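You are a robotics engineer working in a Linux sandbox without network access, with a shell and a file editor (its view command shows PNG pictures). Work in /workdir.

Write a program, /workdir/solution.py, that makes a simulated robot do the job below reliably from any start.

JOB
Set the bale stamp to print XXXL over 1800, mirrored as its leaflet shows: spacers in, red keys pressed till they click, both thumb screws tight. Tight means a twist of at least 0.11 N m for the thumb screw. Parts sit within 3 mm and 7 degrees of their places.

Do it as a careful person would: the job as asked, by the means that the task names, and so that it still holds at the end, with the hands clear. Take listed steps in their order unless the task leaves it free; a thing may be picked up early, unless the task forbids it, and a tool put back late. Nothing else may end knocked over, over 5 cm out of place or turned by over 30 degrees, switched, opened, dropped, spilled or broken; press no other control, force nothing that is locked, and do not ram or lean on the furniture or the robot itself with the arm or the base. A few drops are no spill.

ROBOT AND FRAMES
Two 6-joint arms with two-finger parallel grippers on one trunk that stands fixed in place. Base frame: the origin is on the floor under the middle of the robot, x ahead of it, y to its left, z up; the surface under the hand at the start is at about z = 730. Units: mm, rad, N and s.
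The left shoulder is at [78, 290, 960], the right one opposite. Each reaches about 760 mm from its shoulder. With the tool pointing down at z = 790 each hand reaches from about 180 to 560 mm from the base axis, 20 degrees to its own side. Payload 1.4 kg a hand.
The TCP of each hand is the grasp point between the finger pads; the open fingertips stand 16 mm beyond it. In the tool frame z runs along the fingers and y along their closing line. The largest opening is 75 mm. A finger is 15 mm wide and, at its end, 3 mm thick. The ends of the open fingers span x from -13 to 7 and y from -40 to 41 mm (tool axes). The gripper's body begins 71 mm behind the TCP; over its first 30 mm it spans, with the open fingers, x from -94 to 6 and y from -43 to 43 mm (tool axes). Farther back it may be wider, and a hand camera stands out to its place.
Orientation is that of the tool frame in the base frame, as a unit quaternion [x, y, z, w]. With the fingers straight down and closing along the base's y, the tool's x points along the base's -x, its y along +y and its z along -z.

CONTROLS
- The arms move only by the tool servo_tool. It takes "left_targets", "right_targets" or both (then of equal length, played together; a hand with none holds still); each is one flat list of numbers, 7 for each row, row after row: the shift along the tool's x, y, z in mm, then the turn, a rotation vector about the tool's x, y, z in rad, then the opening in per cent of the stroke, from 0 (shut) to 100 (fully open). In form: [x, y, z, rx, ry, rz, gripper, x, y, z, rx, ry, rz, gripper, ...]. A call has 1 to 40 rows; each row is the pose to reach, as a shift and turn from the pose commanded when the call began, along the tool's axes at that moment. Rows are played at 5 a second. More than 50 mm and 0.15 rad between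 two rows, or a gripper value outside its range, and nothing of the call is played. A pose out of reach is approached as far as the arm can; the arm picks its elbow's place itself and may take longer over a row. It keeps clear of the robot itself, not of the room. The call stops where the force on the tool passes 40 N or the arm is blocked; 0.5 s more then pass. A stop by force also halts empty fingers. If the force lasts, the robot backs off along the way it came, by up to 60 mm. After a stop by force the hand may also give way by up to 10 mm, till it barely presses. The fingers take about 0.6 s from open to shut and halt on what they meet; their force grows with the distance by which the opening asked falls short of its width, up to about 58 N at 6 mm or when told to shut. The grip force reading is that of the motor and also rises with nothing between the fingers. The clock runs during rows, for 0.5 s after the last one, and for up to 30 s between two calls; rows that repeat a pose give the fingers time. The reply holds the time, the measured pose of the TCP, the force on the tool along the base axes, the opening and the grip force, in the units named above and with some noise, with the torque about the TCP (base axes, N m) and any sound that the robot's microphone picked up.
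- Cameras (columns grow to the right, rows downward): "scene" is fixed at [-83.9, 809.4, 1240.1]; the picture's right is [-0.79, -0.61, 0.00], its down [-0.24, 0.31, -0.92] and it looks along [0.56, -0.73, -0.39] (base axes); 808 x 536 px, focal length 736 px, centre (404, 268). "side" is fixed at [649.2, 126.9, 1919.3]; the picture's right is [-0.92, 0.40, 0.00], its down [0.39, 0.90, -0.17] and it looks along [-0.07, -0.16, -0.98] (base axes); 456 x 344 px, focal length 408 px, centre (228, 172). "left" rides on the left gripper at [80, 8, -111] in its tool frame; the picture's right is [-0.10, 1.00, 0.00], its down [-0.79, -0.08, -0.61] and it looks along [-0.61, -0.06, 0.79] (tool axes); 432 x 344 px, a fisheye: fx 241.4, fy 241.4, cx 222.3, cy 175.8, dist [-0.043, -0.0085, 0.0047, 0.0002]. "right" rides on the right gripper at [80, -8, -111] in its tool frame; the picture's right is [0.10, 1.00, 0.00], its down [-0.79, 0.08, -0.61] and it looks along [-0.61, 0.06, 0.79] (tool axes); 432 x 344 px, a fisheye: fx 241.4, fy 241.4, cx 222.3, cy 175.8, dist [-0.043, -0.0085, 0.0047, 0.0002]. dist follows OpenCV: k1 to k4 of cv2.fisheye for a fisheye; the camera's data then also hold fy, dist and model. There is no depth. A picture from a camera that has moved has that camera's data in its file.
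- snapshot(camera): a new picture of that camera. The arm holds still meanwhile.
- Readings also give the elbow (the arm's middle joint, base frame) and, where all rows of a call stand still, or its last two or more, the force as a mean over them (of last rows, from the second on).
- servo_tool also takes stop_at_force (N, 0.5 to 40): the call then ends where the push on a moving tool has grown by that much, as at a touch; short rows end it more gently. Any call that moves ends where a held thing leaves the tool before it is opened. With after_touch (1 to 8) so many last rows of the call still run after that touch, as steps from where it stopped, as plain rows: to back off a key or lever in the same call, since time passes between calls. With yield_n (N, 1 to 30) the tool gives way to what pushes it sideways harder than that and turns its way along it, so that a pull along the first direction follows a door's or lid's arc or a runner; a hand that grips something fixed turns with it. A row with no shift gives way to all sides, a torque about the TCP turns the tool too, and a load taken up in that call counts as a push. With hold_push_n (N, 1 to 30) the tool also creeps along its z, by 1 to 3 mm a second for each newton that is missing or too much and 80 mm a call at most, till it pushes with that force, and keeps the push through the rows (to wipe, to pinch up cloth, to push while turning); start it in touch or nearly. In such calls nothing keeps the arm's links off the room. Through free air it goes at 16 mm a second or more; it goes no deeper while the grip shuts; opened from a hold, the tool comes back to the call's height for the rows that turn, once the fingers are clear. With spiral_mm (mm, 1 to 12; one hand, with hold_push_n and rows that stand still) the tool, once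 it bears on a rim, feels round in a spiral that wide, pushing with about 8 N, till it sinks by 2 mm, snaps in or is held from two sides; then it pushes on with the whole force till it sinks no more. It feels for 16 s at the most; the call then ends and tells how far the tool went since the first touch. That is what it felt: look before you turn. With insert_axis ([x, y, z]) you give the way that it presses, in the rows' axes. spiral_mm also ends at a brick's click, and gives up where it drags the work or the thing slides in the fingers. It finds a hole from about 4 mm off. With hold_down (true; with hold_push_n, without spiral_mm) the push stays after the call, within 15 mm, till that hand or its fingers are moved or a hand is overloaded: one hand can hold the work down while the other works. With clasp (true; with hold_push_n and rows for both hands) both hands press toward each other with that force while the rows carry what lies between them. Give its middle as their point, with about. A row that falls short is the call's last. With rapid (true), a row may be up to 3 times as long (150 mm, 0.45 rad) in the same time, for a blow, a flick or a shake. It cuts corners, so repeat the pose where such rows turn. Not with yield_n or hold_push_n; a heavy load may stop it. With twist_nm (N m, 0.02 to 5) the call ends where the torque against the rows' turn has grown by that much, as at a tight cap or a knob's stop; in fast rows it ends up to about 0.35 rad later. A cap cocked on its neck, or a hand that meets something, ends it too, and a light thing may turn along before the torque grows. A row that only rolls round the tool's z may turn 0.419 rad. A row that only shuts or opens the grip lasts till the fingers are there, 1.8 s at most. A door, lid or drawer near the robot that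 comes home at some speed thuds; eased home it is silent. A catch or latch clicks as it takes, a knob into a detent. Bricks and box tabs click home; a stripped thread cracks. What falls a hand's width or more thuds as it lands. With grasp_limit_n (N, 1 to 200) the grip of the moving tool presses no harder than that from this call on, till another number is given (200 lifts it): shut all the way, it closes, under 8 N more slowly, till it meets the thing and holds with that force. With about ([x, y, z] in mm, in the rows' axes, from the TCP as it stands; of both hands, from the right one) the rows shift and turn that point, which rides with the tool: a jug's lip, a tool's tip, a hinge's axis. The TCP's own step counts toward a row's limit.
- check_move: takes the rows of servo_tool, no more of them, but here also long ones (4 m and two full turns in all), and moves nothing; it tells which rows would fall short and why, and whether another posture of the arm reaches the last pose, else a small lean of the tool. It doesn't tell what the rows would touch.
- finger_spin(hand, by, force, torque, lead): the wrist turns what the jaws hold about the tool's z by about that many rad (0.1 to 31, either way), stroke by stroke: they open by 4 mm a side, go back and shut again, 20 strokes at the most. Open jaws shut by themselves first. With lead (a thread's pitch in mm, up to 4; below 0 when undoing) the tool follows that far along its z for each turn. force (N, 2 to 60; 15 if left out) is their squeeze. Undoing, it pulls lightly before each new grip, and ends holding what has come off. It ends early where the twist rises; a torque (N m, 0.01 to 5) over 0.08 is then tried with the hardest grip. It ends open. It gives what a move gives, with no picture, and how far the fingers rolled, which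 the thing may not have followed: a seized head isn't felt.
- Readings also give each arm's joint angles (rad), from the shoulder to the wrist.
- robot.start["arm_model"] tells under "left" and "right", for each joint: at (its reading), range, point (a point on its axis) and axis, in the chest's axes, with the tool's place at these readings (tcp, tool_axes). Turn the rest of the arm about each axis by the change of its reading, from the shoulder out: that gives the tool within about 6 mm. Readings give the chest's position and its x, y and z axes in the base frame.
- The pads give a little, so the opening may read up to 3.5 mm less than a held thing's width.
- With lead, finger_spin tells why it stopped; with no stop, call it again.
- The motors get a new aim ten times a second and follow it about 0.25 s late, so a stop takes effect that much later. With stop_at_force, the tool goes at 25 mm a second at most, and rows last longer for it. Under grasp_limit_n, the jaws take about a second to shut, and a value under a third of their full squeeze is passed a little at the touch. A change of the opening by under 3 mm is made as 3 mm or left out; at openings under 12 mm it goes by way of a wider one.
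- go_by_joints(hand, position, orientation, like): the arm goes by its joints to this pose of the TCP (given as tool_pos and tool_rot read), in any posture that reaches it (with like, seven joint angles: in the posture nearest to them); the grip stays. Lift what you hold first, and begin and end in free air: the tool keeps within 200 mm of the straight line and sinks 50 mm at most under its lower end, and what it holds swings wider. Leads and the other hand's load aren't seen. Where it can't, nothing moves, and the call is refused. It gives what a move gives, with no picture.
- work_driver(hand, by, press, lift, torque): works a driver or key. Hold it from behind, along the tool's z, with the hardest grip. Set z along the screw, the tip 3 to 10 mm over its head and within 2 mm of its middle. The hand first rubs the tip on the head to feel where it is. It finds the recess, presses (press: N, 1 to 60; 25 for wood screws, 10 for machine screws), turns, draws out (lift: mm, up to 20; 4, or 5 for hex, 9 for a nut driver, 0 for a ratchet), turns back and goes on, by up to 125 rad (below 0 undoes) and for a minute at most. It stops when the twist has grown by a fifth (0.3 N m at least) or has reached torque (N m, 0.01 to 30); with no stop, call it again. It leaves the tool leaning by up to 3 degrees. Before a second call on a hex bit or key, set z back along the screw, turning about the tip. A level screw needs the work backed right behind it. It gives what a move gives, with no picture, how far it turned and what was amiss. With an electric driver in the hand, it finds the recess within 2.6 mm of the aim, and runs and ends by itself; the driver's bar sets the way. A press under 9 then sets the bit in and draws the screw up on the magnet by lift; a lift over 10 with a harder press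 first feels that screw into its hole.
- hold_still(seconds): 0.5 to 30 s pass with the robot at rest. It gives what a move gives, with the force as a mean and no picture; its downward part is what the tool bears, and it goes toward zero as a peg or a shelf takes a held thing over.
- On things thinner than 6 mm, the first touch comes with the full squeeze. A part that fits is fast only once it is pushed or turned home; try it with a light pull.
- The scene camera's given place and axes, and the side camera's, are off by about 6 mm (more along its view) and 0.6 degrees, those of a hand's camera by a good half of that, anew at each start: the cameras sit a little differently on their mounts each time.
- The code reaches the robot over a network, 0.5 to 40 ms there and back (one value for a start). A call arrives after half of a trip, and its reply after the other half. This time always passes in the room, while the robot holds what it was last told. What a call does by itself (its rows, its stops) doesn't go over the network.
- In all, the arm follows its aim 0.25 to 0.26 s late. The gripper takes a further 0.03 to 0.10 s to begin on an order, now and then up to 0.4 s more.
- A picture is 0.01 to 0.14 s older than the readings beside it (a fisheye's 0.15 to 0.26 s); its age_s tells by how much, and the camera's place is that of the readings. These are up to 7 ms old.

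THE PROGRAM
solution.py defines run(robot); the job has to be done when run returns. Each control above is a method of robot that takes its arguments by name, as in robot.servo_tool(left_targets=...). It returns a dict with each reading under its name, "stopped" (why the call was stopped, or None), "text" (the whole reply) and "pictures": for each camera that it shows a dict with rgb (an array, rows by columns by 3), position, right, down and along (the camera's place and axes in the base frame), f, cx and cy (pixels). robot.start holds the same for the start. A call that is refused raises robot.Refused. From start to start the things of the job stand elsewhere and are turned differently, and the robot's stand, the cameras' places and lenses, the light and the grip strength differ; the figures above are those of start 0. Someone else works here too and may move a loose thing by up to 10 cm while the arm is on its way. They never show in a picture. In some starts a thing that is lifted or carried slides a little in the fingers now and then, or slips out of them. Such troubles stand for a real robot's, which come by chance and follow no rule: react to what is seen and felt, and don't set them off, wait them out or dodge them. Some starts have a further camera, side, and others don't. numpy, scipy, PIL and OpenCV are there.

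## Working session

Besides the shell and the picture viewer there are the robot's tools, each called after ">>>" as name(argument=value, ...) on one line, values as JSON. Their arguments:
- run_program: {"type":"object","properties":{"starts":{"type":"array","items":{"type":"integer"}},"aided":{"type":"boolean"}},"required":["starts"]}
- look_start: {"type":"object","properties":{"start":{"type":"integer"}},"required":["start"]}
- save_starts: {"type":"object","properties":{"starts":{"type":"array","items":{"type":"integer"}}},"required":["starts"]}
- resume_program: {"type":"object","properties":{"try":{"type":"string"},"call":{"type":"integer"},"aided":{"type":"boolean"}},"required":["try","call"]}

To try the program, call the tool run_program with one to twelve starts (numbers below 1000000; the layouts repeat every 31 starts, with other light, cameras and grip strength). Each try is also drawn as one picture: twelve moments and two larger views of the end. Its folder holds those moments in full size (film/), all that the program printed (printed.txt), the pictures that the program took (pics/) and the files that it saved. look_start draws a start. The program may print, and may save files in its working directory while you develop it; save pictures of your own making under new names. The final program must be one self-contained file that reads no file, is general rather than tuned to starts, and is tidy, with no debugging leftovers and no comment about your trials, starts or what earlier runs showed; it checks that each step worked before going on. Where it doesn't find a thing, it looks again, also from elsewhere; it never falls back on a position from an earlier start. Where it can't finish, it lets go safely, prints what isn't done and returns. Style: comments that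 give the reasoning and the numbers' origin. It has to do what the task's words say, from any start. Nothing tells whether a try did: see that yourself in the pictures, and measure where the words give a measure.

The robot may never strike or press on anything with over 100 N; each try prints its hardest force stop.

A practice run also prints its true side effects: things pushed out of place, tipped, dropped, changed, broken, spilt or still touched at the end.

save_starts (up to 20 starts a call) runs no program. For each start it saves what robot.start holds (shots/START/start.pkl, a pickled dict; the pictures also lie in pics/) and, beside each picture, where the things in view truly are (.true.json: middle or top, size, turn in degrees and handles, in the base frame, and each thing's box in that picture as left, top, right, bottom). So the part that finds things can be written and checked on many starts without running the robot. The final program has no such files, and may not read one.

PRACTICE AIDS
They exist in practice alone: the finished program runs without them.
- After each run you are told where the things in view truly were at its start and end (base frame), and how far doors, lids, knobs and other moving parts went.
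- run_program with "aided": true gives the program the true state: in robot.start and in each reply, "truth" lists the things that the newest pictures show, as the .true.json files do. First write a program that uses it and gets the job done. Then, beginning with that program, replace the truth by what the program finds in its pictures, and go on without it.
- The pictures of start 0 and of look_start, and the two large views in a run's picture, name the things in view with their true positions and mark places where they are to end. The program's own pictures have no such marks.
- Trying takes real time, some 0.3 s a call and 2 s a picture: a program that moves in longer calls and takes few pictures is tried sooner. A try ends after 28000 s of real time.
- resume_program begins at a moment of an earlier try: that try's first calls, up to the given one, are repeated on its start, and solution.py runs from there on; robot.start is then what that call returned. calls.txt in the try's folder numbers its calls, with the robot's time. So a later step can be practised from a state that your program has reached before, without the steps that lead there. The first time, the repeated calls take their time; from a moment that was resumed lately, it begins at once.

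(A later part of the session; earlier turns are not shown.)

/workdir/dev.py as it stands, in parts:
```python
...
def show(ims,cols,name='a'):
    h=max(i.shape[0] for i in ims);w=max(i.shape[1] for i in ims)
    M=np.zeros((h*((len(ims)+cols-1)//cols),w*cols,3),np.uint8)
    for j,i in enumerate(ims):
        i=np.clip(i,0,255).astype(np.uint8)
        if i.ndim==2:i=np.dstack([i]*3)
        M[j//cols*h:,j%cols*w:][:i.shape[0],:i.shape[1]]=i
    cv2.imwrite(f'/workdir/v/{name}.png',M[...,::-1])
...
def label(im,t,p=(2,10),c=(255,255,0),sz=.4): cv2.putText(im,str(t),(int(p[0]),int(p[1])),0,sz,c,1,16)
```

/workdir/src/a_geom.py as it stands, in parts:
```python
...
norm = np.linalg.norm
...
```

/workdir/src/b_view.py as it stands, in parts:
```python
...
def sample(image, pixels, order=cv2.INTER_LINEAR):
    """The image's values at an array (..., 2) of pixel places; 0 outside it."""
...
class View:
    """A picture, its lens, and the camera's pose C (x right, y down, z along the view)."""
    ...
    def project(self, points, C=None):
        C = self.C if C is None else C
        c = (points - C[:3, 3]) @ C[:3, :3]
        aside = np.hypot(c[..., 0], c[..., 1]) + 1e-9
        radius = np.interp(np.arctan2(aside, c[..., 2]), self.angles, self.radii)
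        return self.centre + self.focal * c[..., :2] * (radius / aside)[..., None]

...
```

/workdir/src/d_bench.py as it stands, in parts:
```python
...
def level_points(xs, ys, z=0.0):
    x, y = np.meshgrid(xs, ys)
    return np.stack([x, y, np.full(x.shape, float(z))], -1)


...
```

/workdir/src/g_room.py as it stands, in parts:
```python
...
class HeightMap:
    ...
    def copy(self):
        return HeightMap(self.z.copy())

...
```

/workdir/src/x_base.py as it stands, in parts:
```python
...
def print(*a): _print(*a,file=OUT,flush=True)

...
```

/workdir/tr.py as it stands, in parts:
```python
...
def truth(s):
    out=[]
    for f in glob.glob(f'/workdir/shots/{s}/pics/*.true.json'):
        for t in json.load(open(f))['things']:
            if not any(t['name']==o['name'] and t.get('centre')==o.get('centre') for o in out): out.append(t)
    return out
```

```bash
cd /workdir && cat src/c_hand.py src/d_bench.py
```

```text
# ======================================================================================
# The gripper as its own camera sees it. Figures are in the tool frame; the finger's profile
# was triangulated from hand pictures at several openings.
# ======================================================================================

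STROKE = 75.0
MOUNT = {hand: pose([80.5, -7.9 * s, -110.4],
                    rz(-(90 + 5.62 * s) * DEG) @ rx(37.72 * DEG) @ rz(np.pi))
         for hand, s in SIDE.items()}
MOUNT_SIGMA = np.array([3, 2, 5, 0.005, 0.005, 0.005])
TIP_Z = 16.5
# The edges that bound a finger in the picture; y counts from half the opening outward.
FINGER_FRONT = np.array([(6.8, 3.1, 14), (6.8, 4.2, 8), (6.8, 7.35, -10), (6.8, 15.5, -30),
                         (6.8, 20.5, -42)])
FINGER_BACK = np.array([(-3.7, -0.1, 15), (-15.2, 0.3, 5), (-39.7, 1.5, -25), (-54.6, 2.1, -42)])
FINGER_END = np.array([(6.3, 0.7, 16.7), (6.3, 1.6, 16.7)])
# Its cross sections: z, the back edge's x and the outer face's y.
FINGER = np.array([(TIP_Z, -5, 2.6), (5, -14, 4.6), (-10, -26, 7.3), (-25, -38, 13.4),
                   (-42, -55, 20.5), (-54, -94, 25)])


def finger_section(row, opening, side):
    z, back, outer = row
    return np.array([(x, side * (opening / 2 + y), z) for x in (6.8, back) for y in (0, outer)])


def gripper_mask(view, mount, opening):
    """The pixels that the hand's own fingers and body cover."""
    mask = view.outline(CORNERS * [101, 124, 60] + [-43.5, 0, -88], mount)
    for side in (-1, 1):
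        sections = [finger_section(row, opening, side) for row in FINGER]
        sections.append(sections[-1] - 12 * UP)
        for pair in zip(sections, sections[1:]):
            mask |= view.outline(np.vstack(pair), mount)
    return mask


def match_fingers(hand, views):
    """Finds the fingers' edges in the views, which tells how the camera sits on its mount."""
    edges = np.vstack([cut(FINGER_FRONT, 4, False), cut(FINGER_BACK, 6, False),
                       cut(FINGER_END, 0.3, False)])
    x = np.zeros(6)
    for reach in (10, 4, 3, 1.5):
        found = [Matches(view, nudged(MOUNT[hand], x * MOUNT_SIGMA),
                         (edges + [0, view.opening / 2, 0]) * [1, side, 1], view.rgb, "step",
                         reach, 15, max(0.3, reach / 5), masked=False)
                 for view in views for side in (-1, 1)]
        x, information = solve(lambda x: np.concatenate(
            [m.residual(nudged(MOUNT[hand], x * MOUNT_SIGMA)) for m in found]), x)
    # The profile's own errors are the same in every view, so all count as half of one.
    return x, np.linalg.cholesky(information / (2 * len(views)) + 1e-6 * np.eye(6)).T


def hand_points(hand, opening, spare):
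    """Points all over the hand, for keeping it off things: spare mm clear of the fingertips
    and more farther up, where an error of angle adds to that."""
    points = []
    for z in (TIP_Z, 12, 6, 0, -8, -16, -25, -34, -42, -48, -54, -66):
        back, outer = (np.interp(-z, -FINGER[:, 0], FINGER[:, k]) for k in (1, 2))
        clear = spare + 0.05 * (TIP_Z - z)
        xs = np.linspace(back - clear, 6.8 + clear, 2 + int(-back / 14))
        ys = np.linspace(0, outer + clear, 2 + int(outer / 14))
        points += [(x, side * (opening / 2 + y), z) for x in xs for y in ys for side in (-1, 1)]
    palm = level_points(np.linspace(-98, 10, 7), np.linspace(-45, 45, 7), -66).reshape(-1, 3)
    camera = MOUNT[hand][:3, 3]
    boom = np.linspace((-10, 0, -98), camera + 12 * UP, 8)
    housing = [apply(MOUNT[hand], np.array(c) * 14) for c in itertools.product((-1, 0, 1), repeat=3)]
    motors = [circle((-WRIST_TO_TCP[0], 0, z), r, 8) for z, r in ((-120, 40), (-166, 70))]
    return np.vstack([points, palm, boom, housing, *motors])


# ======================================================================================
# The bench. The arms' readings are off by several degrees, far more than the fits allow,
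# so all work is done in the frame of the blue board, whose printed grid tells each picture
# where it was taken from: origin in the middle of its top, x to the right, y away from the
# robot, z up. The holder's frame is alike, with x toward its handle. The sizes were
# measured in hand pictures against the grid.
# ======================================================================================

BOARD_HALF = np.array([320.0, 165.0])
TABLE_Z = -10.0
BOARD_OUTLINE = cut(rectangle(-320, 320, -165, 165, 0), 20, trim=4)
GRID = np.vstack([cut([(x, -150, 0), (x, 150, 0)], 25, False) for x in range(-300, 301, 50)]
                 + [cut([(-300, y, 0), (300, y, 0)], 25, False) for y in range(-150, 151, 50)])

PLATE_TOP, WALL_TOP = 8.0, 18.0
ROW_Y = (28.0, -28.0)  # the leaflet's upper row, then its lower one
CHANNEL_HALF = np.array([55.0, 11.3])
FRAME_HALF = np.array([61.3, 20.0])
BOSS_X, BOSS_RADIUS = (-86.0, 86.0), 8.5
PLATE_BOX = (pose([0, 0, PLATE_TOP / 2]), (200, 100, PLATE_TOP))
HANDLE_BOX = (pose([139, 0, 9]), (78, 18, 18))
HOLDER_BOXES = ([PLATE_BOX, HANDLE_BOX]
                + [(pose([0, y, WALL_TOP / 2]), (*2 * FRAME_HALF, WALL_TOP)) for y in ROW_Y]
                + [(pose([x, 0, WALL_TOP / 2]), (17, 17, WALL_TOP)) for x in BOSS_X])
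PLATE_OUTLINE = cut(rectangle(-100, 100, -50, 50, PLATE_TOP), 8, trim=2)
# The channels' inner edges are left out: their chamfers shine differently from each side.
WALL_EDGES = np.vstack(
    [cut(rectangle(-FRAME_HALF[0], FRAME_HALF[0], y - FRAME_HALF[1], y + FRAME_HALF[1], WALL_TOP),
         8, trim=2) for y in ROW_Y]
    + [cut(circle((x, 0, WALL_TOP), BOSS_RADIUS, 14), 8) for x in BOSS_X])


def level_points(xs, ys, z=0.0):
    x, y = np.meshgrid(xs, ys)
    return np.stack([x, y, np.full(x.shape, float(z))], -1)


def on_board(points, inset=0.0):
    return (np.abs(np.asarray(points)[..., :2]) < BOARD_HALF - inset).all(-1)


def holder_boxes(holder):
    return [(holder @ T, size) for T, size in HOLDER_BOXES]


def find_board(views, height):
    """The board's rough pose in the base frame, and the share of it that shows blue.

    Slides a rectangle of its size over the pictures, laid out flat at its height.
    """
    cell, best = 5.0, (-np.inf, None, 0.0)
    flat = level_points(np.arange(-800, 800, cell), np.arange(0, 1000, cell), height)
    size = tuple(int(n) for n in 2 * BOARD_HALF / cell)
    for yaw in np.arange(-170, -9, 2) * DEG:
        points = flat @ rz(yaw).T
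        blue = np.mean([sample(view.blue, view.project(points)) for view in views], 0)
        inside = cv2.blur(blue, size)
        around = cv2.blur(blue, (size[0] + 16, size[1] + 16))
        _, score, _, (i, j) = cv2.minMaxLoc(blurred(2 * inside - 1.5 * around, 1.5))
        if score > best[0]:
            best = (score, pose(points[j, i], rz(yaw)), inside[j, i])
    return best[1:]


def fit_camera(view, spread, holder, holder_mm, boxes):
    """Fits view.C, and the holder's pose if one is given, to the grid and the outlines.

    spread is the covariance of view.C as it stands, and holder_mm the doubt about the
    holder. Leaves in the view the information that the picture gives on its pose, and the
    shares of the board's and the holder's outline that lie where the fit puts them. Returns
    the holder's pose.
    """
    start, scale = view.C, np.linalg.cholesky(spread)
    boxes = list(boxes) + (holder_boxes(holder) if holder is not None else [])
    # The grid is only some 3 grey levels brighter than the blue around it.
    clean = grown(view.blue & view.free, -2).astype(np.float32)
    lines = (view.grey - blurred(view.grey * clean, 2) / (blurred(clean, 2) + 1e-3)) * clean
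    lines = np.clip(lines * 95 / np.maximum(view.grey, 40), -6, 6)
    blueness = np.maximum(view.blueness, -5)

    def holder_at(x):
        return None if holder is None else slid(holder, x[6:] * holder_mm * [1, 1, 1 / 80])

    def cameras(x):
        C = nudged(start, scale @ x[:6])
        return [C, C] + ([inv(holder_at(x)) @ C] * 2 if holder is not None else [])

    def search(x, reach):
        view.C = cameras(x)[0]
        edges = [(BOARD_OUTLINE, blueness, "inside", 12), (GRID, lines, "line", 2.5),
                 (PLATE_OUTLINE, view.rgb[..., 0], "inside", 14),
                 (WALL_EDGES, view.rgb[..., 0], "inside", 14)]
        return [Matches(view, C, pieces[view.sees(apply(view.C @ inv(C), pieces), boxes).all(1)],
                        image, kind, reach, full, max(0.4, reach / 5))
                for C, (pieces, image, kind, full) in zip(cameras(x), edges)]

    # The search covers three standard deviations, as seen from some 200 mm away.
    doubt = view.focal[0] * (np.sqrt(np.trace(spread[3:, 3:]) / 3) + holder_mm / 200)
    x = np.zeros(9)
    for reach in [r for r in (min(round(3 * doubt), 50), round(doubt)) if r > 6] + [6]:
        found = search(x, reach)
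        share = min(1.0, reach / (3 * doubt))
        x = x + share * consensus(
            lambda d: np.concatenate([m.errors(C) for m, C in zip(found, cameras(x + share * d))]),
            np.concatenate([m.weight for m in found]), 9, 0.6 + reach / 30)
    for reach in (3, 2, 1.5):
        found = search(x, reach)
        x, information = solve(
            lambda x: np.concatenate([m.residual(C) for m, C in zip(found, cameras(x))]), x, 3)
    view.C = cameras(x)[0]
    of_camera = inv(inv(information + np.eye(9))[:6, :6]) - np.eye(6)
    view.information = inv(scale).T @ of_camera @ inv(scale)
    shares = [m.support(C) / (m.sought + 5) for m, C in zip(found, cameras(x))] + [0]
    view.board_share, view.holder_share = shares[0], shares[2]
    view.debug = found, cameras(x), x  # DEV
    return holder_at(x)


def find_holder(views):
    """The holder's rough pose on the board from located views, or None.

    It shows as a grey plate with a red-brown handle at one end, and blue around it.
    """
    cell, best = 3.0, (0.0, None)
    flat = level_points(np.arange(-420, 421, cell), np.arange(-270, 271, cell), PLATE_TOP)
    layers, count = np.zeros(flat.shape, np.float32), 0.1
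    for view in views:
        pixels = view.project(flat)
        r, g, b = np.moveaxis(sample(view.rgb, pixels), -1, 0)
        seen = sample(view.free, pixels) * on_board(flat)
        kinds = np.stack([(b < 1.35 * r) & (r < 1.25 * b), r > 1.35 * g, b > 1.5 * r], -1)
        layers, count = layers + kinds * seen[..., None], count + seen[..., None]
    layers = (layers / count).astype(np.float32)
    around = level_points(np.arange(-180, 181, cell), np.arange(-180, 181, cell), 4)
    for yaw in np.arange(-180, 180, 3) * DEG:
        plate, handle = (box_distance(around @ rz(yaw), *box) for box in (PLATE_BOX, HANDLE_BOX))
        parts = [(plate < 0, 0.6), (handle < 0, 0.2), ((plate > 0) & (plate < 12), 0.2)]
        template = np.stack([weight * m / m.sum() for m, weight in parts], -1).astype(np.float32)
        _, score, _, (i, j) = cv2.minMaxLoc(cv2.matchTemplate(layers, template, cv2.TM_CCORR))
        if score > best[0]:
            middle = len(around) // 2
            best = (score, pose(flat[j + middle, i + middle] * [1, 1, 0], rz(yaw)))
    return best[1] if best[0] > 0.5 else None
```

```bash
cd /workdir && cat src/f_arm.py src/g_room.py src/h_bench.py
```

```text
# ======================================================================================
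# An arm, calibrated by its own camera. All poses here are true poses in the board's frame.
# ======================================================================================

class Trouble(Exception):
    """A step that did not work out; the caller may look again and retry."""


def tool_pose(position, heading, tilt=0.0):
    """A pose with a level closing line. heading is the way that the camera looks, and tilt
    swings the fingertips from straight down toward it."""
    return pose(position, rz(heading) @ ry(np.pi - tilt))


# What may be wrong with the readings: where the arm's root is (6), the joints' zeros (6),
# how much three joints sag under the arm's weight (3) and the camera's mount (6).
ERROR_SIGMA = np.r_[20, 20, 4, 0.008, 0.02, 0.03, [0.05] * 6, 0.008, 0.006, 0.005, MOUNT_SIGMA]
SAG = np.array([0.007, 0.017, 0.008])  # rad at full leverage, the mean of several calibrations
POSE_SCATTER = np.diag([0.5, 0.5, 0.5, 0.002, 0.002, 0.002]) ** 2  # what that model leaves over

# Friction leaves each joint up to 0.01 rad short of its aim, on the side that it came from.
# So a landing first wags the wrist by more than that and then comes in slowly; the shortfall
# is then nearly the same each time (LANDING_LAG, +-0.4 mm at the tool) and is aimed off for.
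WAG = np.array([0.0, 0.0, 0.0, 0.025, 0.025, 0.025])
LANDING_LAG = np.array([0.0, -0.005, -0.001, 0.009, 0.007, 0.008])
ROW_MM, ROW_RAD = 40.0, 0.135  # a little under what servo_tool takes between two rows


class Arm:
    def __init__(self, robot, hand, board):
        self.robot, self.hand = robot, hand
        self.root = inv(board) @ pose(ARM_ROOT[hand])
        self.errors, self.doubt = np.zeros(21), np.eye(21)  # in units of ERROR_SIGMA
        self.sightings, self.fingers = [], (np.zeros(6), np.zeros((6, 6)))
        self.local = np.eye(4)  # what the last view showed beyond the model, good near that pose
        self.lag = LANDING_LAG.copy()
        self.aim = None  # the commanded pose in the base frame, where it is exactly known
        self.read(robot.start)
        self.opening = STROKE

    # ---- The model of the readings' errors ----

    def base(self, errors):
        own = nudged(np.eye(4), errors[:6] * ERROR_SIGMA[:6])
        return self.root @ own @ pose(-ARM_ROOT[self.hand])

    @staticmethod
    def offsets(q, errors):
        e = errors * ERROR_SIGMA
        shoulder, pitch, lean = (SAG + e[12:15]) * [np.sin(q[1]), np.sin(q[1:4].sum()), np.cos(q[4])]
        return e[6:12] + [0, shoulder, 0, pitch, lean, 0]

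    def tool_at(self, q, errors=None):
        errors = self.errors if errors is None else errors
        return self.base(errors) @ forward(self.hand, q + self.offsets(q, errors))

    def mount(self, errors=None):
        return nudged(MOUNT[self.hand], (self.errors if errors is None else errors)[15:] * MOUNT_SIGMA)

    def camera_at(self, q, errors):
        return self.tool_at(q, errors) @ self.mount(errors)

    @property
    def tool(self):
        return self.local @ self.tool_at(self.q)

    def expected_camera(self):
        """The camera's pose by the readings, and its covariance."""
        C = self.camera_at(self.q, self.errors)
        J = slopes(lambda e: gap(C, self.camera_at(self.q, e)), self.errors)
        return C, J @ self.doubt @ J.T + POSE_SCATTER

    def learn(self, view):
        """Refits the errors to the located views: the first ones, which are far apart, and
        the latest ones, which are near the present work."""
        information = inv(inv(view.information + 1e-6 * np.eye(6)) + POSE_SCATTER)
        self.sightings.append((self.q, view.C, np.linalg.cholesky(information).T))
        del self.sightings[10:-14]

        def residual(e):
            return np.concatenate([W @ gap(self.camera_at(q, e), C) for q, C, W in self.sightings]
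                                  + [self.fingers[1] @ (e[15:] - self.fingers[0])])

        if len(self.sightings) < 8:
            self.errors, _ = solve(residual, self.errors, 2, robust=100)
        self.errors, information = solve(residual, self.errors, 2, robust=4)
        self.doubt = inv(information + np.eye(21))
        self.local = view.C @ inv(self.camera_at(self.q, self.errors))

    def joints_for(self, T):
        """The readings at which the tool truly is at T."""
        q = inverse(self.hand, inv(self.local @ self.base(self.errors)) @ T)
        return q - self.offsets(q - self.offsets(q, self.errors), self.errors)

    def ease(self, T):
        """How far (rad) poses keep the joints from their ends; below 0 they are out of reach.

        Within 0.3 rad of a straight elbow the arm no longer follows small steps.
        """
        q = inverse(self.hand, inv(self.base(self.errors)) @ T)
        bend = q[..., 2] - ELBOW_STRAIGHT
        q = q - (self.errors * ERROR_SIGMA)[6:12]
        room = np.minimum(q - JOINT_LOW, JOINT_HIGH - q).min(-1)
        return np.minimum(room - 0.07, np.minimum(bend, q[..., 2] - ELBOW_STRAIGHT) - 0.3)

    # ---- Moving ----

    def read(self, reply):
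        self.reply = reply
        self.q = np.delete(reply[f"{self.hand}_joint angles"], 2)
        self.width = reply[f"{self.hand}_gripper_width"]

    def synchronise(self):
        """Makes the commanded pose known exactly, as the rows count from it. In free air only."""
        aim = forward(self.hand, self.q)
        self.read(self.robot.go_by_joints(
            hand=self.hand, position=aim[:3, 3].tolist(),
            orientation=Rotation.from_matrix(aim[:3, :3]).as_quat().tolist(),
            like=np.insert(self.q, 2, 0).tolist()))
        self.aim = aim

    def play(self, joints, opening=None, **options):
        """Plays rows of joint readings, with rows put in where a step is too long."""
        if opening is not None:
            self.opening = min(opening, STROKE)
        aims, last = [], inverse(self.hand, self.aim)
        for q in joints:
            step = gap(forward(self.hand, last), forward(self.hand, q))
            count = int(max(norm(step[:3]) / ROW_MM, norm(step[3:]) / ROW_RAD)) + 1
            aims += [forward(self.hand, p) for p in np.linspace(last, q, count + 1)[1:]]
            last = q
        while aims:
            rows, start = [], inv(self.aim)
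            # A call ends before its turn nears pi, where a rotation vector flips.
            while aims and len(rows) < 40 and not (rows and norm(rows[-1][3:6]) > 2.8):
                self.aim = aims.pop(0)
                rows.append(np.r_[gap(np.eye(4), start @ self.aim), 100 * self.opening / STROKE])
            self.read(self.robot.servo_tool(
                **{f"{self.hand}_targets": np.ravel(rows).tolist()}, **options))
            if self.reply["stopped"]:
                self.aim = forward(self.hand, self.q)
                return False
        return True

    def line(self, A, B, step=25.0):
        """Joint readings along the straight way from pose A (left out) to pose B."""
        way = gap(A, B)
        count = int(max(norm(way[:3]) / step, norm(way[3:]) / 0.12)) + 1
        return [self.joints_for(nudged(A, way * k / count)) for k in range(1, count + 1)]

    def swing(self, A, B):
        """Joint readings from A to B, easing in and out, never lower than the straight line."""
        first, last = self.joints_for(A), self.joints_for(B)
        count = int(max(norm(gap(A, B)[:3]) / 30, np.abs(last - first).max() / 0.13)) + 1
        joints = []
        for share in np.arange(1, count + 1) / count:
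            share -= 0.08 * np.sin(2 * np.pi * share)
            q = first + (last - first) * share
            here = self.local @ self.tool_at(q)
            dip = np.interp(share, (0, 1), (A[2, 3], B[2, 3])) - here[2, 3]
            raised = shifted(here, max(dip, 0) * UP)
            joints.append(self.joints_for(raised) if self.ease(raised) > 0 else q)
        return joints

    def move(self, T, step=25.0, **options):
        """Goes straight to T, to within the 2 or 3 mm that friction leaves."""
        joints = self.line(self.tool, T, step)
        return self.play(joints + joints[-1:], **options)

    def land(self, T, height=12.0, lead=None, free=True, **options):
        """Comes down on T from that height, to about half a millimetre, after the rows of lead.

        A landing in free air also teaches the lag. Returns by how much the tool is off."""
        top, low = shifted(T, height * UP), shifted(T, min(height, 12) * UP)
        wagged = pose(top[:3, 3], (self.local @ self.tool_at(self.joints_for(top) + WAG))[:3, :3])
        joints = (self.line(self.tool, top) if lead is None else lead)[:-1]
        joints += [self.joints_for(nudged(wagged, gap(wagged, top) * k)) for k in (0, 0, 0.5, 1)]
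        joints += self.line(top, low, 8) if height > 12 else []
        joints += [self.joints_for(shifted(T, h * UP)) for h in (9, 6, 4, 2, 0, 0) if h < height]
        if self.play([q - self.lag for q in joints], **options) and free:
            self.lag += 0.4 * np.clip(self.q - joints[-1], -0.015, 0.015)
        return self.tool[:3, 3] - T[:3, 3]

    def grip(self, opening, rows=3, **options):
        return self.play([inverse(self.hand, self.aim)] * rows, opening, **options)


# ======================================================================================
# What is in the way: a map of heights over the board's plane. Hands come and go
# vertically, so a pose that is clear has a clear approach too.
# ======================================================================================

CELL, MAP_HALF = 2.0, np.array([700.0, 600.0])
# The slab that the arms stand on, in the base frame: measured in scene pictures, plus 8 mm.
SLAB = (pose([0, 0, 0]), (2 * 180, 2 * 440, 2 * 863))


class HeightMap:
    def __init__(self, z=None):
        self.z = np.full((2 * MAP_HALF[::-1] / CELL).astype(int), TABLE_Z, np.float32) if z is None else z

    def copy(self):
        return HeightMap(self.z.copy())

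    @staticmethod
    def cells(points):
        return (np.asarray(points)[..., :2] + MAP_HALF) / CELL

    def add(self, T, size):
        """Raises the map under a box to the box's top."""
        corners = apply(T, CORNERS * size)
        hull = cv2.convexHull(np.round(self.cells(corners) * 16).astype(np.int32))
        under = cv2.fillConvexPoly(np.zeros(self.z.shape, np.uint8), hull, 1, shift=4) > 0
        self.z[under] = np.maximum(self.z[under], corners[:, 2].max())
        return self

    def at(self, points):
        i = np.clip(self.cells(points) + 0.5, 0, np.array(self.z.shape[::-1]) - 1).astype(int)
        return self.z[i[..., 1], i[..., 0]]

    def headroom(self, poses, points):
        """For each of the poses (..., 4, 4), how far its lowest point stays above the map."""
        placed = points @ np.swapaxes(poses[..., :3, :3], -1, -2) + poses[..., None, :3, 3]
        return (placed[..., 2] - self.at(placed)).min(-1)


# ======================================================================================
# Looking and getting about
# ======================================================================================

TRAVEL_Z = 75.0  # a carried part then passes 10 mm over a screw that stands in the holder
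HEADINGS = np.arange(24) * 15 * DEG


class Bench:
    """The robot's two arms and all that they have seen."""

    def __init__(self, robot):
        self.robot = robot
        views = [View(p) for name, p in robot.start["pictures"].items() if name != "side"]
        self.board, _ = find_board(views, 740)
        self.arms = [Arm(robot, hand, self.board) for hand in SIDE]
        self.holder, self.parts, self.working = None, [], None
        self.fixed = HeightMap().add(pose(TABLE_Z / 2 * UP), (*2 * BOARD_HALF, -TABLE_Z))
        for arm in self.arms:
            arm.synchronise()

    def obstacles(self, *without):
        heights = self.fixed.copy()
        for arm in self.arms:
            heights.add(arm.base(arm.errors) @ SLAB[0], SLAB[1])
        return heights

    def park(self, arm):
        side = -SIDE[arm.hand]
        T = inv(self.board) @ tool_pose([340, 380 * side, 900], 0)
        arm.play(self.way(arm, T, self.obstacles()))

    def way(self, arm, T, heights):
        """Joint readings for a way up, across and down to T, as low as is clear of things."""
        start, points = arm.tool, hand_points(arm.hand, arm.opening, 3)
        for level in TRAVEL_Z + np.array([0, 35, 70, 105]):
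            A, B = (shifted(P, max(level - P[2, 3], 0) * UP) for P in (start, T))
            across = arm.swing(A, B)
            if heights.headroom(np.array([arm.tool_at(q) for q in across]), points).min() > 0:
                break
        return arm.line(start, A) + across + (arm.line(B, T) if B[2, 3] > T[2, 3] else [])

    def go(self, arm, T, **options):
        """Takes the tool to a pose in free air, with the other arm out of its way."""
        if self.working is not arm:
            self.park(self.arms[arm is self.arms[0]])
            self.working = arm
        arm.local = np.eye(4)
        return arm.land(T, lead=self.way(arm, shifted(T, 12 * UP), self.obstacles()), **options)

    def look(self, arm, holder_mm=2.0):
        """Takes a picture with the arm's camera, and locates the camera and the holder by it."""
        picture = self.robot.snapshot(camera=arm.hand)["pictures"][arm.hand]
        view = View(picture)
        view.opening = arm.width
        view.free &= ~grown(gripper_mask(view, arm.mount(), arm.width), 3 if arm.sightings else 9)
        view.C, spread = arm.expected_camera()
        holder = fit_camera(view, spread, self.holder, holder_mm, [])
        if view.holder_share > 0.4:
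            self.holder = holder
        arm.learn(view)
        return view

    def viewpoint(self, target, rate, distances, aside=(0.0, -0.6, 0.6), arms=None):
        """The arm and the pose that show the target clear of the fingers and rate best.

        rate takes the camera's places, the headings and the tilts of all candidates."""
        heights, best = self.obstacles(), (-np.inf, None, None)
        turns = list(itertools.product(HEADINGS, np.array([-25, -10, 0, 12, 25, 40, 55]) * DEG))
        heading, tilt = np.array(turns).T[..., None]
        sights = np.array([unit(np.array([-0.28, a, 1])) * d for a in aside for d in distances])
        for arm in arms or self.arms:
            camera = arm.mount()[:3, 3]
            poses = np.repeat([[tool_pose(target, *turn)] for turn in turns], len(sights), 1)
            poses[..., :3, 3] -= np.einsum("tsij,sj->tsi", poses[..., :3, :3], camera + sights)
            score = rate(poses[..., :3, :3] @ camera + poses[..., :3, 3], heading, tilt)
            score = score - 0.1 * (arm is not self.working)
            usable = (arm.ease(poses) > 0) & (arm.ease(pose(20 * UP) @ poses) > 0) & (poses[..., 2, 3] > 55)
            poses, score = poses[usable], score[usable]
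            score[heights.headroom(poses, hand_points(arm.hand, STROKE, 8)) < 10] = -np.inf
            if len(score) and score.max() > best[0]:
                best = (score.max(), arm, poses[score.argmax()])
        return best[1:]

    def tour(self):
        """Located views of the whole board and its margin, each spot from several sides."""
        views = []
        for arm in self.arms:
            s, own = SIDE[arm.hand], []
            for x, y, turn in ((85, 0, 0), (85, 150, 45), (250, 150, -30), (250, 0, 60),
                               (250, -150, -45), (85, -150, 30)):
                target = np.array([s * x, y, 0.0])
                _, T = self.viewpoint(
                    target, lambda eye, heading, tilt: -norm(eye - target, axis=-1) / 150
                    - np.abs(wrapped(heading - (90 + s * turn) * DEG)) - 1.5 * np.abs(tilt),
                    (280, 330, 380), [0], [arm])
                if T is None:
                    continue
                self.go(arm, T, opening=STROKE)
                own.append(self.look(arm))
                if len(arm.sightings) in (1, 5):
                    arm.fingers = match_fingers(arm.hand, own)
            views += own
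        return views
```

```bash
cd /workdir && cat src/x_dev.py src/x6.py dry.py dev.py lv.py; ls runs
```

```text
import pickle,time
np.set_printoptions(precision=2,suppress=True,linewidth=200)
LOG=[];OUT=open('out.txt','w')
def say(*a): print(*a,file=OUT,flush=True)
class S: tag='';truth={}
class Spy:
    def __init__(s,r): s.r=r
    def __getattr__(s,k): return getattr(s.r,k)
    def snapshot(s,camera):
        r=s.r.snapshot(camera=camera);S.last=r
        for t in r.get('truth') or []: S.truth[t['name'],tuple(np.round(np.array(t['centre'])/5))]=t
        return r
def rep(A,tag):
    r=A.reply;h=A.hand
    extra={k:v for k,v in r.items() if not k.startswith(('left_','right_','chest','left joints','right joints')) and k not in('text','truth','pictures','time_s') and v is not None}
    say(tag,h[0],r['time_s'],'at',A.tool[:3,3],'F',r[h+'_contact_force'],'M',r[h+'_ft_torque'],'w',A.width,r[h+'_finger_force'],extra or '')
_look=Bench.look
def look(B,A,*a,**k):
    C=A.expected_camera()[0];v=_look(B,A,*a,**k);v.n=len(LOG)
    LOG.append(dict(cam=A.hand,pic=S.last['pictures'][A.hand],q=A.q,width=A.width,truth=S.last.get('truth'),C=v.C,H=B.holder,inf=v.information,tag=S.tag,mount=A.mount(),tool=A.tool,W=B.board))
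    say('look',v.n,A.hand[0],S.tag,gap(C@inv(A.mount()),v.C@inv(A.mount()))[:3],'%.2f %.2f'%(v.board_share,v.holder_share),None if B.holder is None else gap(np.eye(4),B.holder)[[0,1,5]]*[1,1,1/DEG],A.reply['stopped'] or '')
    return v
Bench.look=look
def true_board(W):
    if abs(yaw_of(W)+np.pi/2)>.3: return pose([484,-60,740],rz(-135*DEG))
    return pose([round((W[0,3]-35)/50)*50+35,round(W[1,3]/50)*50,740],rz(-np.pi/2))
def run(robot):
    t0=time.time()
    try: main(Spy(robot))
    finally: pickle.dump(LOG,open('log.pkl','wb'));print(round(time.time()-t0),round(time.process_time()))
def main(robot):
    B=Bench(robot);S.tag='tour';vs=B.tour();B.holder=find_holder(vs);TB=true_board(B.board)
    B.fixed.add(pose([0,0,0]),(900,500,90))
    P=[(t,apply(inv(TB),t['centre'])) for t in list(S.truth.values()) if any(k in t['name'] for k in('x type','l type','figure','m type','spacer','key','thumb'))]
    P.sort(key=lambda p:p[1][0]);rng=np.random.default_rng(0)
    for t,p in P:
        for k in (range(4) if t['tilt']>20 else [rng.uniform(0,4)]):
            a=t['yaw']*DEG+k*np.pi/2;want=np.array([np.cos(a),np.sin(a),1 if t['tilt']>20 else 2.5]);want=unit(want)
            A,T=B.viewpoint(p,lambda eye,h,ti:unit(eye-p)@want-norm(eye-p,axis=-1)/600,(150,180,220,270))
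            if A is None: say('none');continue
            B.go(A,T);S.tag=t['name'];B.look(A);LOG[-1]['target']=(t,p)
# runs solution.py against a kinematic stand-in that always returns the start's pictures
import os,sys,pickle
os.makedirs('/tmp/dry',exist_ok=True);os.chdir('/tmp/dry')
exec(compile(open('/workdir/solution.py').read(),'/workdir/solution.py','exec'))
sys.path.insert(0,'/workdir');import tr
class Fake:
    class Refused(Exception): pass
    def __init__(s,n):
        s.start=pickle.load(open(f'/workdir/shots/{n}/start.pkl','rb'));s.r=dict(s.start,stopped=None);s.truth=tr.truth(n)
        s.aim={h:forward(h,np.delete(s.start[h+'_joint angles'],2)) for h in SIDE}
    def set(s,h,T):
        s.aim[h]=T;s.r=dict(s.r);s.r[h+'_joint angles']=np.insert(inverse(h,T),2,0);return s.r
    def go_by_joints(s,hand,position,orientation,like=None): return s.set(hand,pose(position,Rotation.from_quat(orientation).as_matrix()))
    def servo_tool(s,**k):
        for h in SIDE:
            if h+'_targets' in k:
                R=np.reshape(k[h+'_targets'],(-1,7));assert len(R)<=40
                P=[np.eye(4)]+[nudged(np.eye(4),r) for r in R]
                for a,b in zip(P,P[1:]): g=gap(a,b);assert norm(g[:3])<50 and norm(g[3:])<.15,g
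                s.set(h,s.aim[h]@P[-1]);s.r['time_s']+=.5+.2*len(R)
        return s.r
    def snapshot(s,camera): return dict(pictures=s.start['pictures'],truth=s.truth)
def fit_camera(view,spread,holder,*a):
    view.information=np.eye(6);view.board_share=view.holder_share=0;return holder
f=Fake(int(sys.argv[1]));run(f);print(f.r['time_s'],len(LOG))
import os
os.environ['OMP_NUM_THREADS']='1';os.environ['OPENBLAS_NUM_THREADS']='1'
import glob,pickle,json,time,sys
for _f in sorted(glob.glob('/workdir/src/[a-w]_*.py')): exec(compile(open(_f).read(),_f,'exec'))
np.set_printoptions(precision=2,suppress=True,linewidth=200)
def start(s): return pickle.load(open(f'/workdir/shots/{s}/start.pkl','rb'))
def show(ims,cols,name='a'):
    h=max(i.shape[0] for i in ims);w=max(i.shape[1] for i in ims)
    M=np.zeros((h*((len(ims)+cols-1)//cols),w*cols,3),np.uint8)
    for j,i in enumerate(ims):
        i=np.clip(i,0,255).astype(np.uint8)
        if i.ndim==2:i=np.dstack([i]*3)
        M[j//cols*h:,j%cols*w:][:i.shape[0],:i.shape[1]]=i
    cv2.imwrite(f'/workdir/v/{name}.png',M[...,::-1])
def big(rgb,s): return cv2.resize(np.clip(rgb,0,255).astype(np.uint8),None,fx=s,fy=s,interpolation=cv2.INTER_CUBIC)
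def dots(im,px,s,c=(255,0,0),r=1):
    for p in np.reshape(px,(-1,2)): cv2.circle(im,tuple(int(v) for v in np.round(((p+.5)*s-.5)*16)),int(r*16),c,-1,16,4)
def label(im,t,p=(2,10),c=(255,255,0),sz=.4): cv2.putText(im,str(t),(int(p[0]),int(p[1])),0,sz,c,1,16)
from dev import *
# lv.py run cols scale crop idx...
run=sys.argv[1];L=pickle.load(open(glob.glob(f'runs/{run}*')[-1]+'/log.pkl','rb'))
cols=int(sys.argv[2]);s=float(sys.argv[3]);x0,y0,x1,y1=eval(sys.argv[4]);o=[]
for k in sys.argv[5:]:
    l=L[int(k)];im=big(l['pic']['rgb'][y0:y1,x0:x1]*1.15,s);label(im,k+' '+l['tag']);o.append(im)
show(o,cols)
003_start0
004_start0
005_start4
006_start4
007_start20
007_start22
007_start25
008_start25
008_start4
009_start25
010_start12
011_start12
012_start12
013_start15
013_start16
013_start17
013_start18
013_start21
013_start23
013_start28
013_start6
```

```bash
cd /workdir && python lv.py 013_start21 4 1.0 0,0,432,344 0 1 2 3 4 5 6 7 8 9 10 11 && cat runs/013_start21/out.txt | head -60; cat tr.py
```

```text
look 0 l tour [ 2.64 -4.83  4.06] 0.85 0.00 None 
look 1 l tour [-5.14 -0.02 -2.34] 0.79 0.00 None 
look 2 l tour [0.82 4.03 0.57] 0.56 0.00 None 
look 3 l tour [-2.65  0.71  1.43] 0.87 0.00 None 
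look 4 l tour [ 1.32 -5.13 -4.65] 0.53 0.00 None 
look 5 l tour [-3.02 -0.75 -0.42] 0.87 0.00 None 
look 6 r tour [ 8.    6.   -1.86] 0.62 0.00 None 
look 7 r tour [-0.89 -1.35 -0.7 ] 0.79 0.00 None 
look 8 r tour [-1.01 -1.06  1.13] 0.64 0.00 None 
look 9 r tour [-1.02 -1.17 -0.22] 0.78 0.00 None 
look 10 r tour [-0.2  -1.41 -1.14] 0.82 0.00 None 
look 11 r tour [ 0.39 -0.08 -0.29] 0.83 0.00 None 
look 12 l figure nought type [1.61 0.44 1.02] 0.88 0.44 [-1.26 59.38 -0.69] 
look 13 l figure nought type [0.25 0.09 0.57] 0.68 0.51 [-2.02 58.89 -0.3 ] 
look 14 l figure nought type [ 0.62 -0.4   0.31] 0.76 0.00 [-2.02 58.89 -0.3 ] 
look 15 l figure nought type [-0.61 -0.04  0.28] 0.73 0.00 [-2.02 58.89 -0.3 ] 
look 16 l figure eight type [0.54 0.72 0.64] 0.60 0.73 [-1.28 59.76  0.01] 
look 17 l figure eight type [-0.07  0.45  0.35] 0.88 0.76 [-1.09 58.42 -0.24] 
look 18 l figure eight type [ 0.32 -0.29 -0.35] 0.79 0.00 [-1.09 58.42 -0.24] 
look 19 l figure eight type [0.87 0.75 0.25] 0.82 0.69 [-1.87 58.9  -0.79] 
look 20 l letter x type [ 0.56 -0.42 -0.41] 0.78 0.65 [-2.54 59.01 -0.63] 
look 21 l letter x type [0.37 0.22 0.08] 0.71 0.00 [-2.54 59.01 -0.63] 
look 22 l letter x type [ 0.06 -0.35 -1.2 ] 0.79 0.00 [-2.54 59.01 -0.63] 
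look 23 l letter x type [ 0.07 -0.19 -0.84] 0.80 0.00 [-2.54 59.01 -0.63] 
look 24 l letter x type [ 0.11 -0.35  0.66] 0.84 0.00 [-2.54 59.01 -0.63] 
look 25 l letter l type [0.3  0.47 0.47] 0.91 0.80 [-0.68 59.71  0.17] 
look 26 l letter x type [ 0.69 -1.15 -0.44] 0.71 0.82 [-0.79 60.02 -0.02] 
look 27 l figure one type [-0.24  0.44  0.4 ] 0.86 0.78 [-0.48 59.61 -0.06] 
look 28 l figure seven type [0.4  0.08 0.17] 0.79 0.88 [-0.95 59.28 -0.17] 
look 29 l letter m type [0.31 0.7  0.94] 0.81 0.78 [-0.44 59.69  0.15] 
look 30 l figure nought type [-1.23  0.49  0.12] 0.84 0.81 [-0.26 58.62 -0.5 ] 
look 31 l figure nought type [-0.72  0.23  0.61] 0.81 0.81 [-0.54 58.88  0.09] 
look 32 l figure nought type [-0.35  0.05  0.83] 0.83 0.00 [-0.54 58.88  0.09] 
look 33 l figure nought type [-0.49  0.4   0.07] 0.78 0.86 [-0.87 59.79  0.01] 
look 34 l spacer block [-0.07  0.03  0.85] 0.71 0.79 [-0.48 60.61 -0.01] 
look 35 r spacer block [0.25 1.81 1.56] 0.78 0.76 [-0.29 60.32 -0.14] 
look 36 r spacer block [-0.31 -0.58 -0.08] 0.90 0.89 [-0.65 60.17  0.  ] 
look 37 l spacer block [-1.33  0.32 -0.59] 0.77 0.88 [-0.17 60.34 -0.2 ] 
look 38 r thumb screw [-0.22 -1.05  0.79] 0.85 0.89 [-0.62 60.4  -0.07] 
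look 39 r thumb screw [ 0.1  -0.32  0.42] 0.77 0.86 [-0.6  60.37 -0.13] 
look 40 r locking key [-0.47  0.18  1.69] 0.61 0.17 [-0.6  60.37 -0.13] 
look 41 r locking key [0.95 0.27 0.04] 0.79 0.88 [ 0.23 60.44 -0.16] 
look 42 r locking key [-0.4  -0.14 -0.48] 0.86 0.67 [-0.34 60.48  0.09] 
look 43 r locking key [ 1.47 -0.25  0.06] 0.72 0.71 [-1.2  60.48  0.04] 
look 44 r locking key [-0.39 -0.52 -0.  ] 0.81 0.00 [-1.2  60.48  0.04] 
look 45 r spacer block [-0.28  0.32  0.79] 0.63 0.75 [-0.63 60.27 -0.28] 
import json,glob,os
def truth(s):
    out=[]
    for f in glob.glob(f'/workdir/shots/{s}/pics/*.true.json'):
        for t in json.load(open(f))['things']:
            if not any(t['name']==o['name'] and t.get('centre')==o.get('centre') for o in out): out.append(t)
    return out
```

View /workdir/start0/pics/000_scene.png

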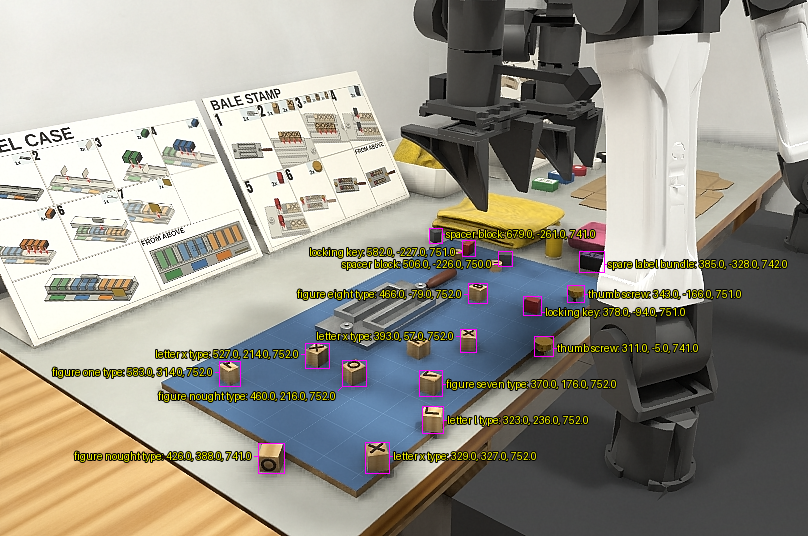

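View /workdir/v/a.png

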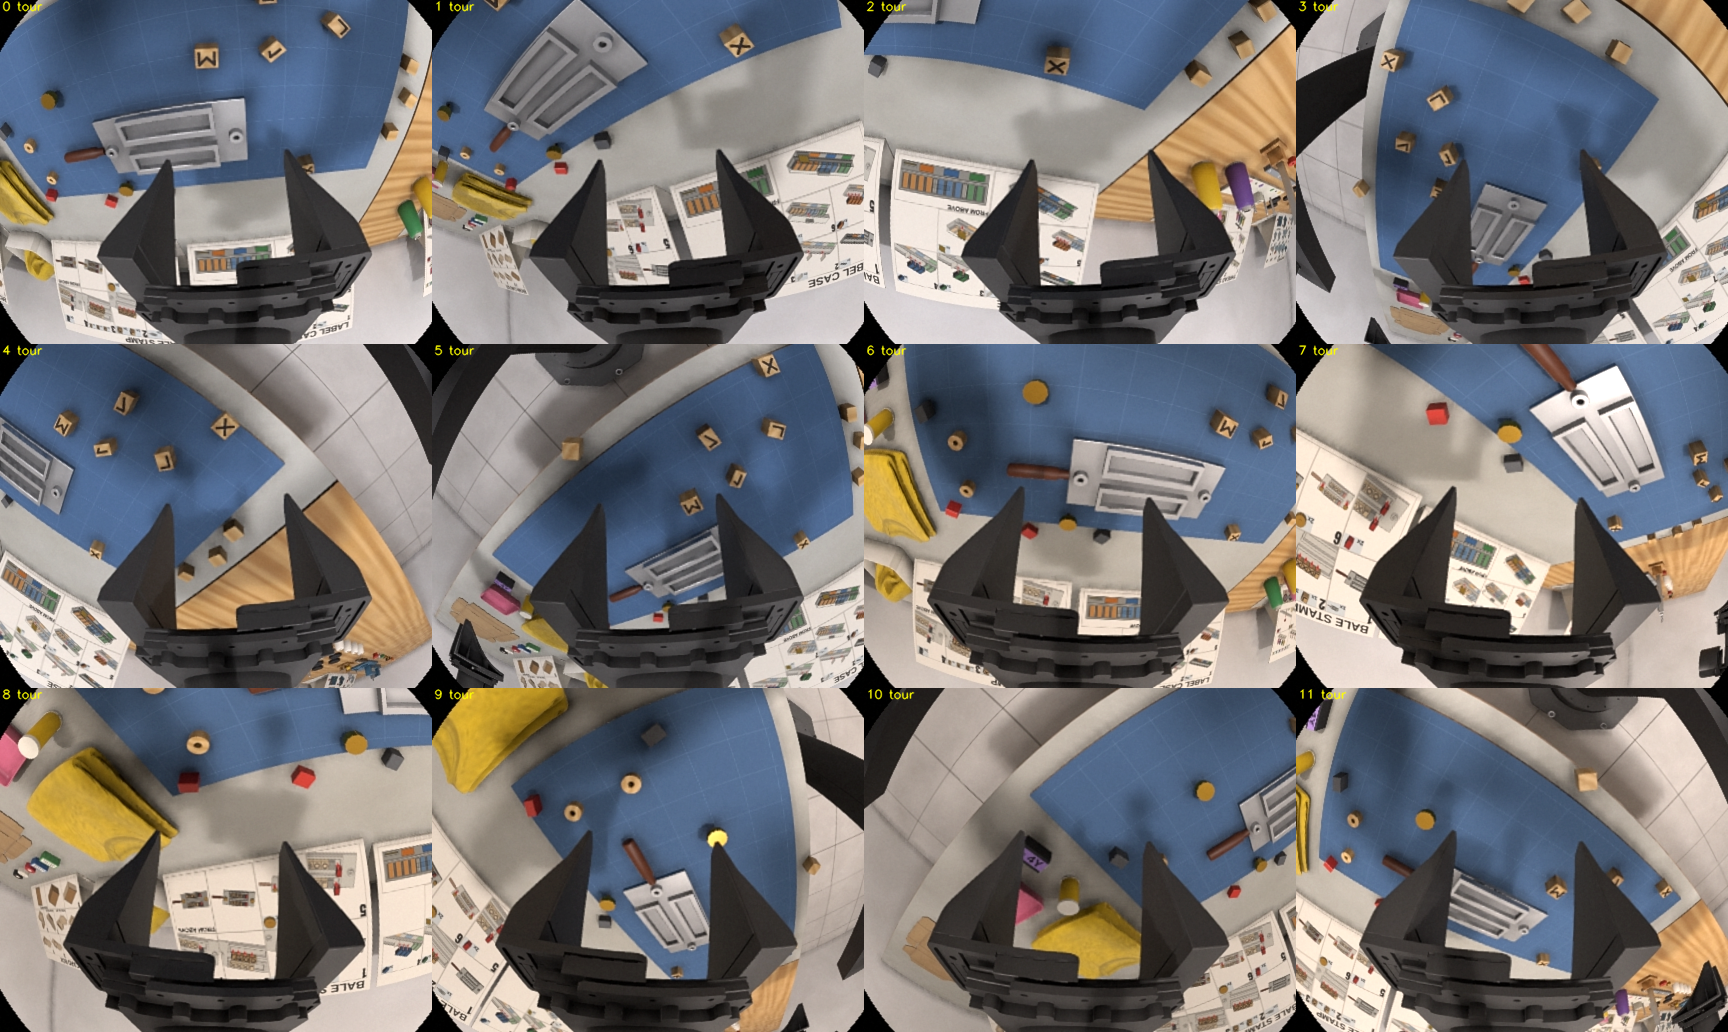

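```bash
cd /workdir && cat > t11.py <<'E'
from dev import *
o=[]
for r in sys.argv[1:]:
    L=pickle.load(open(f'runs/013_start{r}/log.pkl','rb'))
    for k,l in enumerate(L):
        if 'target' not in l: continue
        v=View(l['pic']);v.C=l['C'];t,p=l['target'];c=v.project(p)
        g=level_points(np.linspace(-36,36,144),np.linspace(-36,36,144))[...,:2]+c
        im=np.clip(sample(v.rgb,g,cv2.INTER_CUBIC)*1.15,0,255).astype(np.uint8).copy()
        label(im,f"{r}.{k} {t['name'].split()[-2][:6]} {t['tilt']:.0f} d{norm(v.C[:3,3]-p):.0f}",sz=.35);o.append(im)
show(o,12)
E
python t11.py 21 18 28
```

```text
(no output)
```

View /workdir/v/a.png

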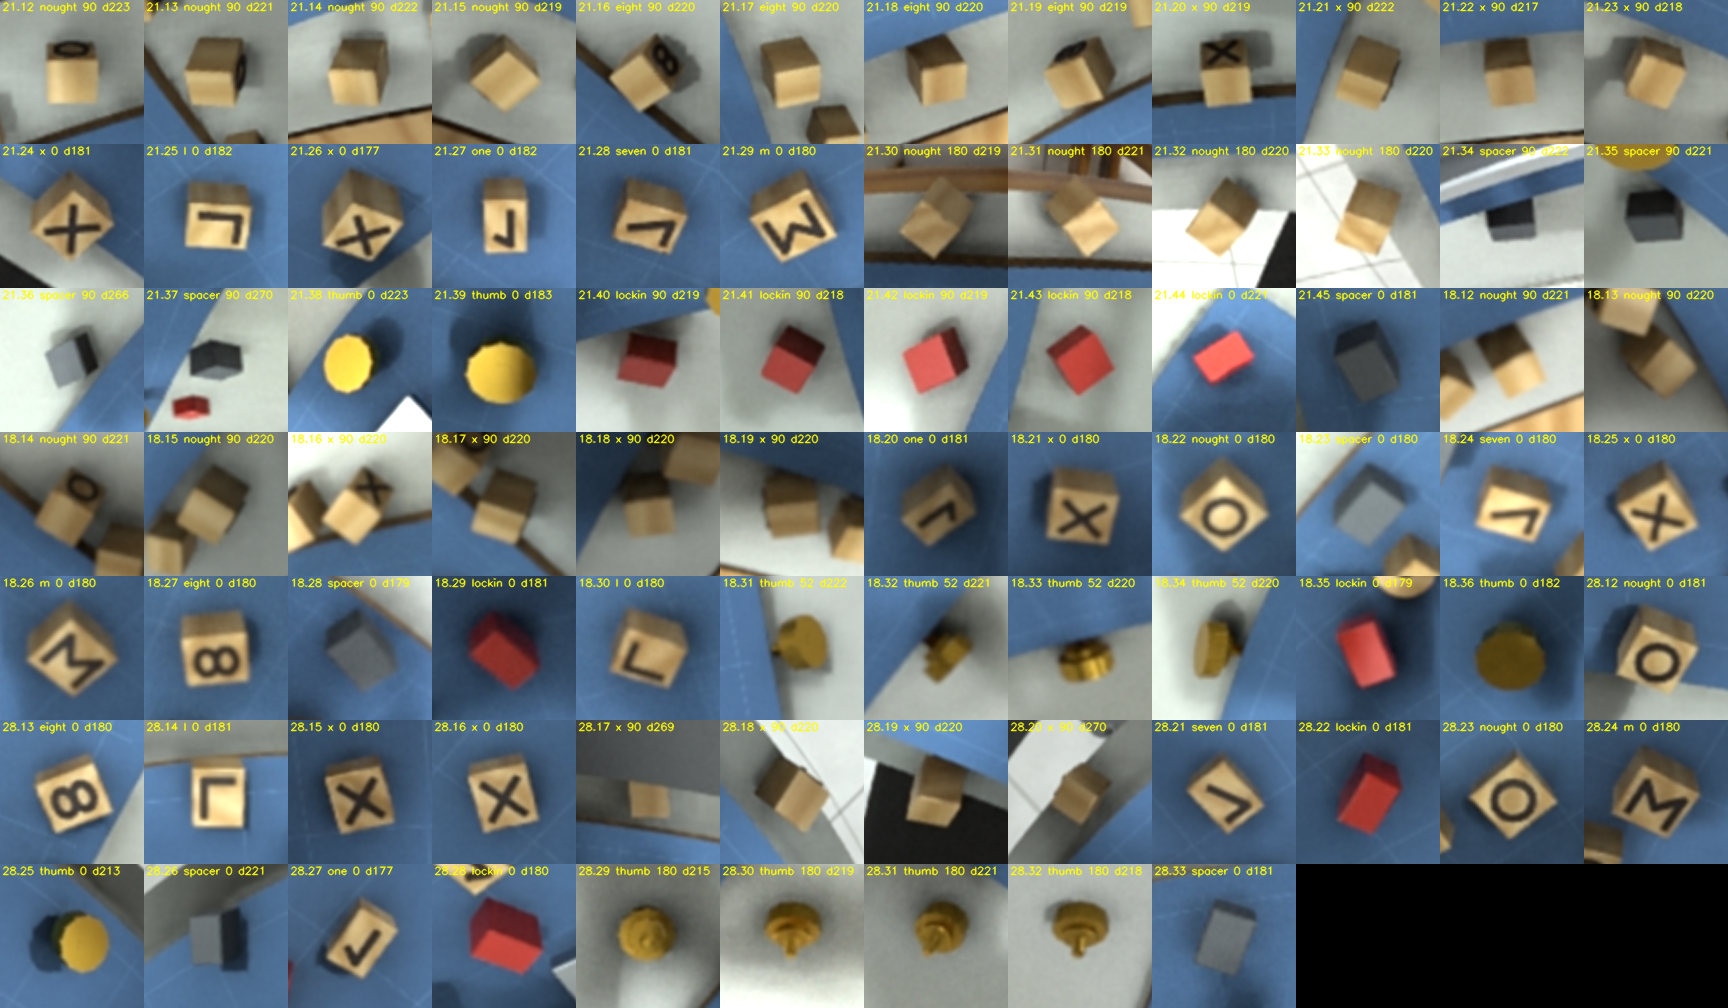

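```bash
cd /workdir && cat > t12.py <<'E'
from dev import *
import tr
T=tr.truth(21)
for t in T[:40]:
    if 'nought' in t['name'] or 'screw' in t['name'] or 'holder' in t['name'] or 'stamp' in t['name']: print({k:v for k,v in t.items() if k!='box'})
print(sorted(set(t['name'] for s in range(31) for t in tr.truth(s))))
E
python t12.py
```

```text
{'name': 'figure nought type', 'centre': [497.0, 356.0, 741.0], 'size': [22.0, 22.0, 24.0], 'yaw': 138.0, 'tilt': 90, 'foot_top_z': [730.0, 751.0]}
{'name': 'figure nought type', 'centre': [290.0, -12.0, 742.0], 'size': [22.0, 22.0, 24.0], 'yaw': -133.0, 'tilt': 180, 'foot_top_z': [730.0, 754.0]}
{'name': 'thumb screw', 'centre': [438.0, -142.0, 751.0], 'size': [25.0, 25.0, 22.0], 'yaw': 111.0, 'tilt': 0, 'foot_top_z': [740.0, 762.0]}
{'name': 'thumb screw', 'centre': [624.0, -95.0, 751.0], 'size': [25.0, 25.0, 22.0], 'yaw': 106.0, 'tilt': 0, 'foot_top_z': [740.0, 762.0]}
['blue work board', 'figure eight type', 'figure nought type', 'figure one type', 'figure seven type', 'letter l type', 'letter m type', 'letter x type', 'locking key', 'small square tray', 'spacer block', 'spare label bundle', 'stamp type holder', 'thread reel', 'thumb screw']
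```

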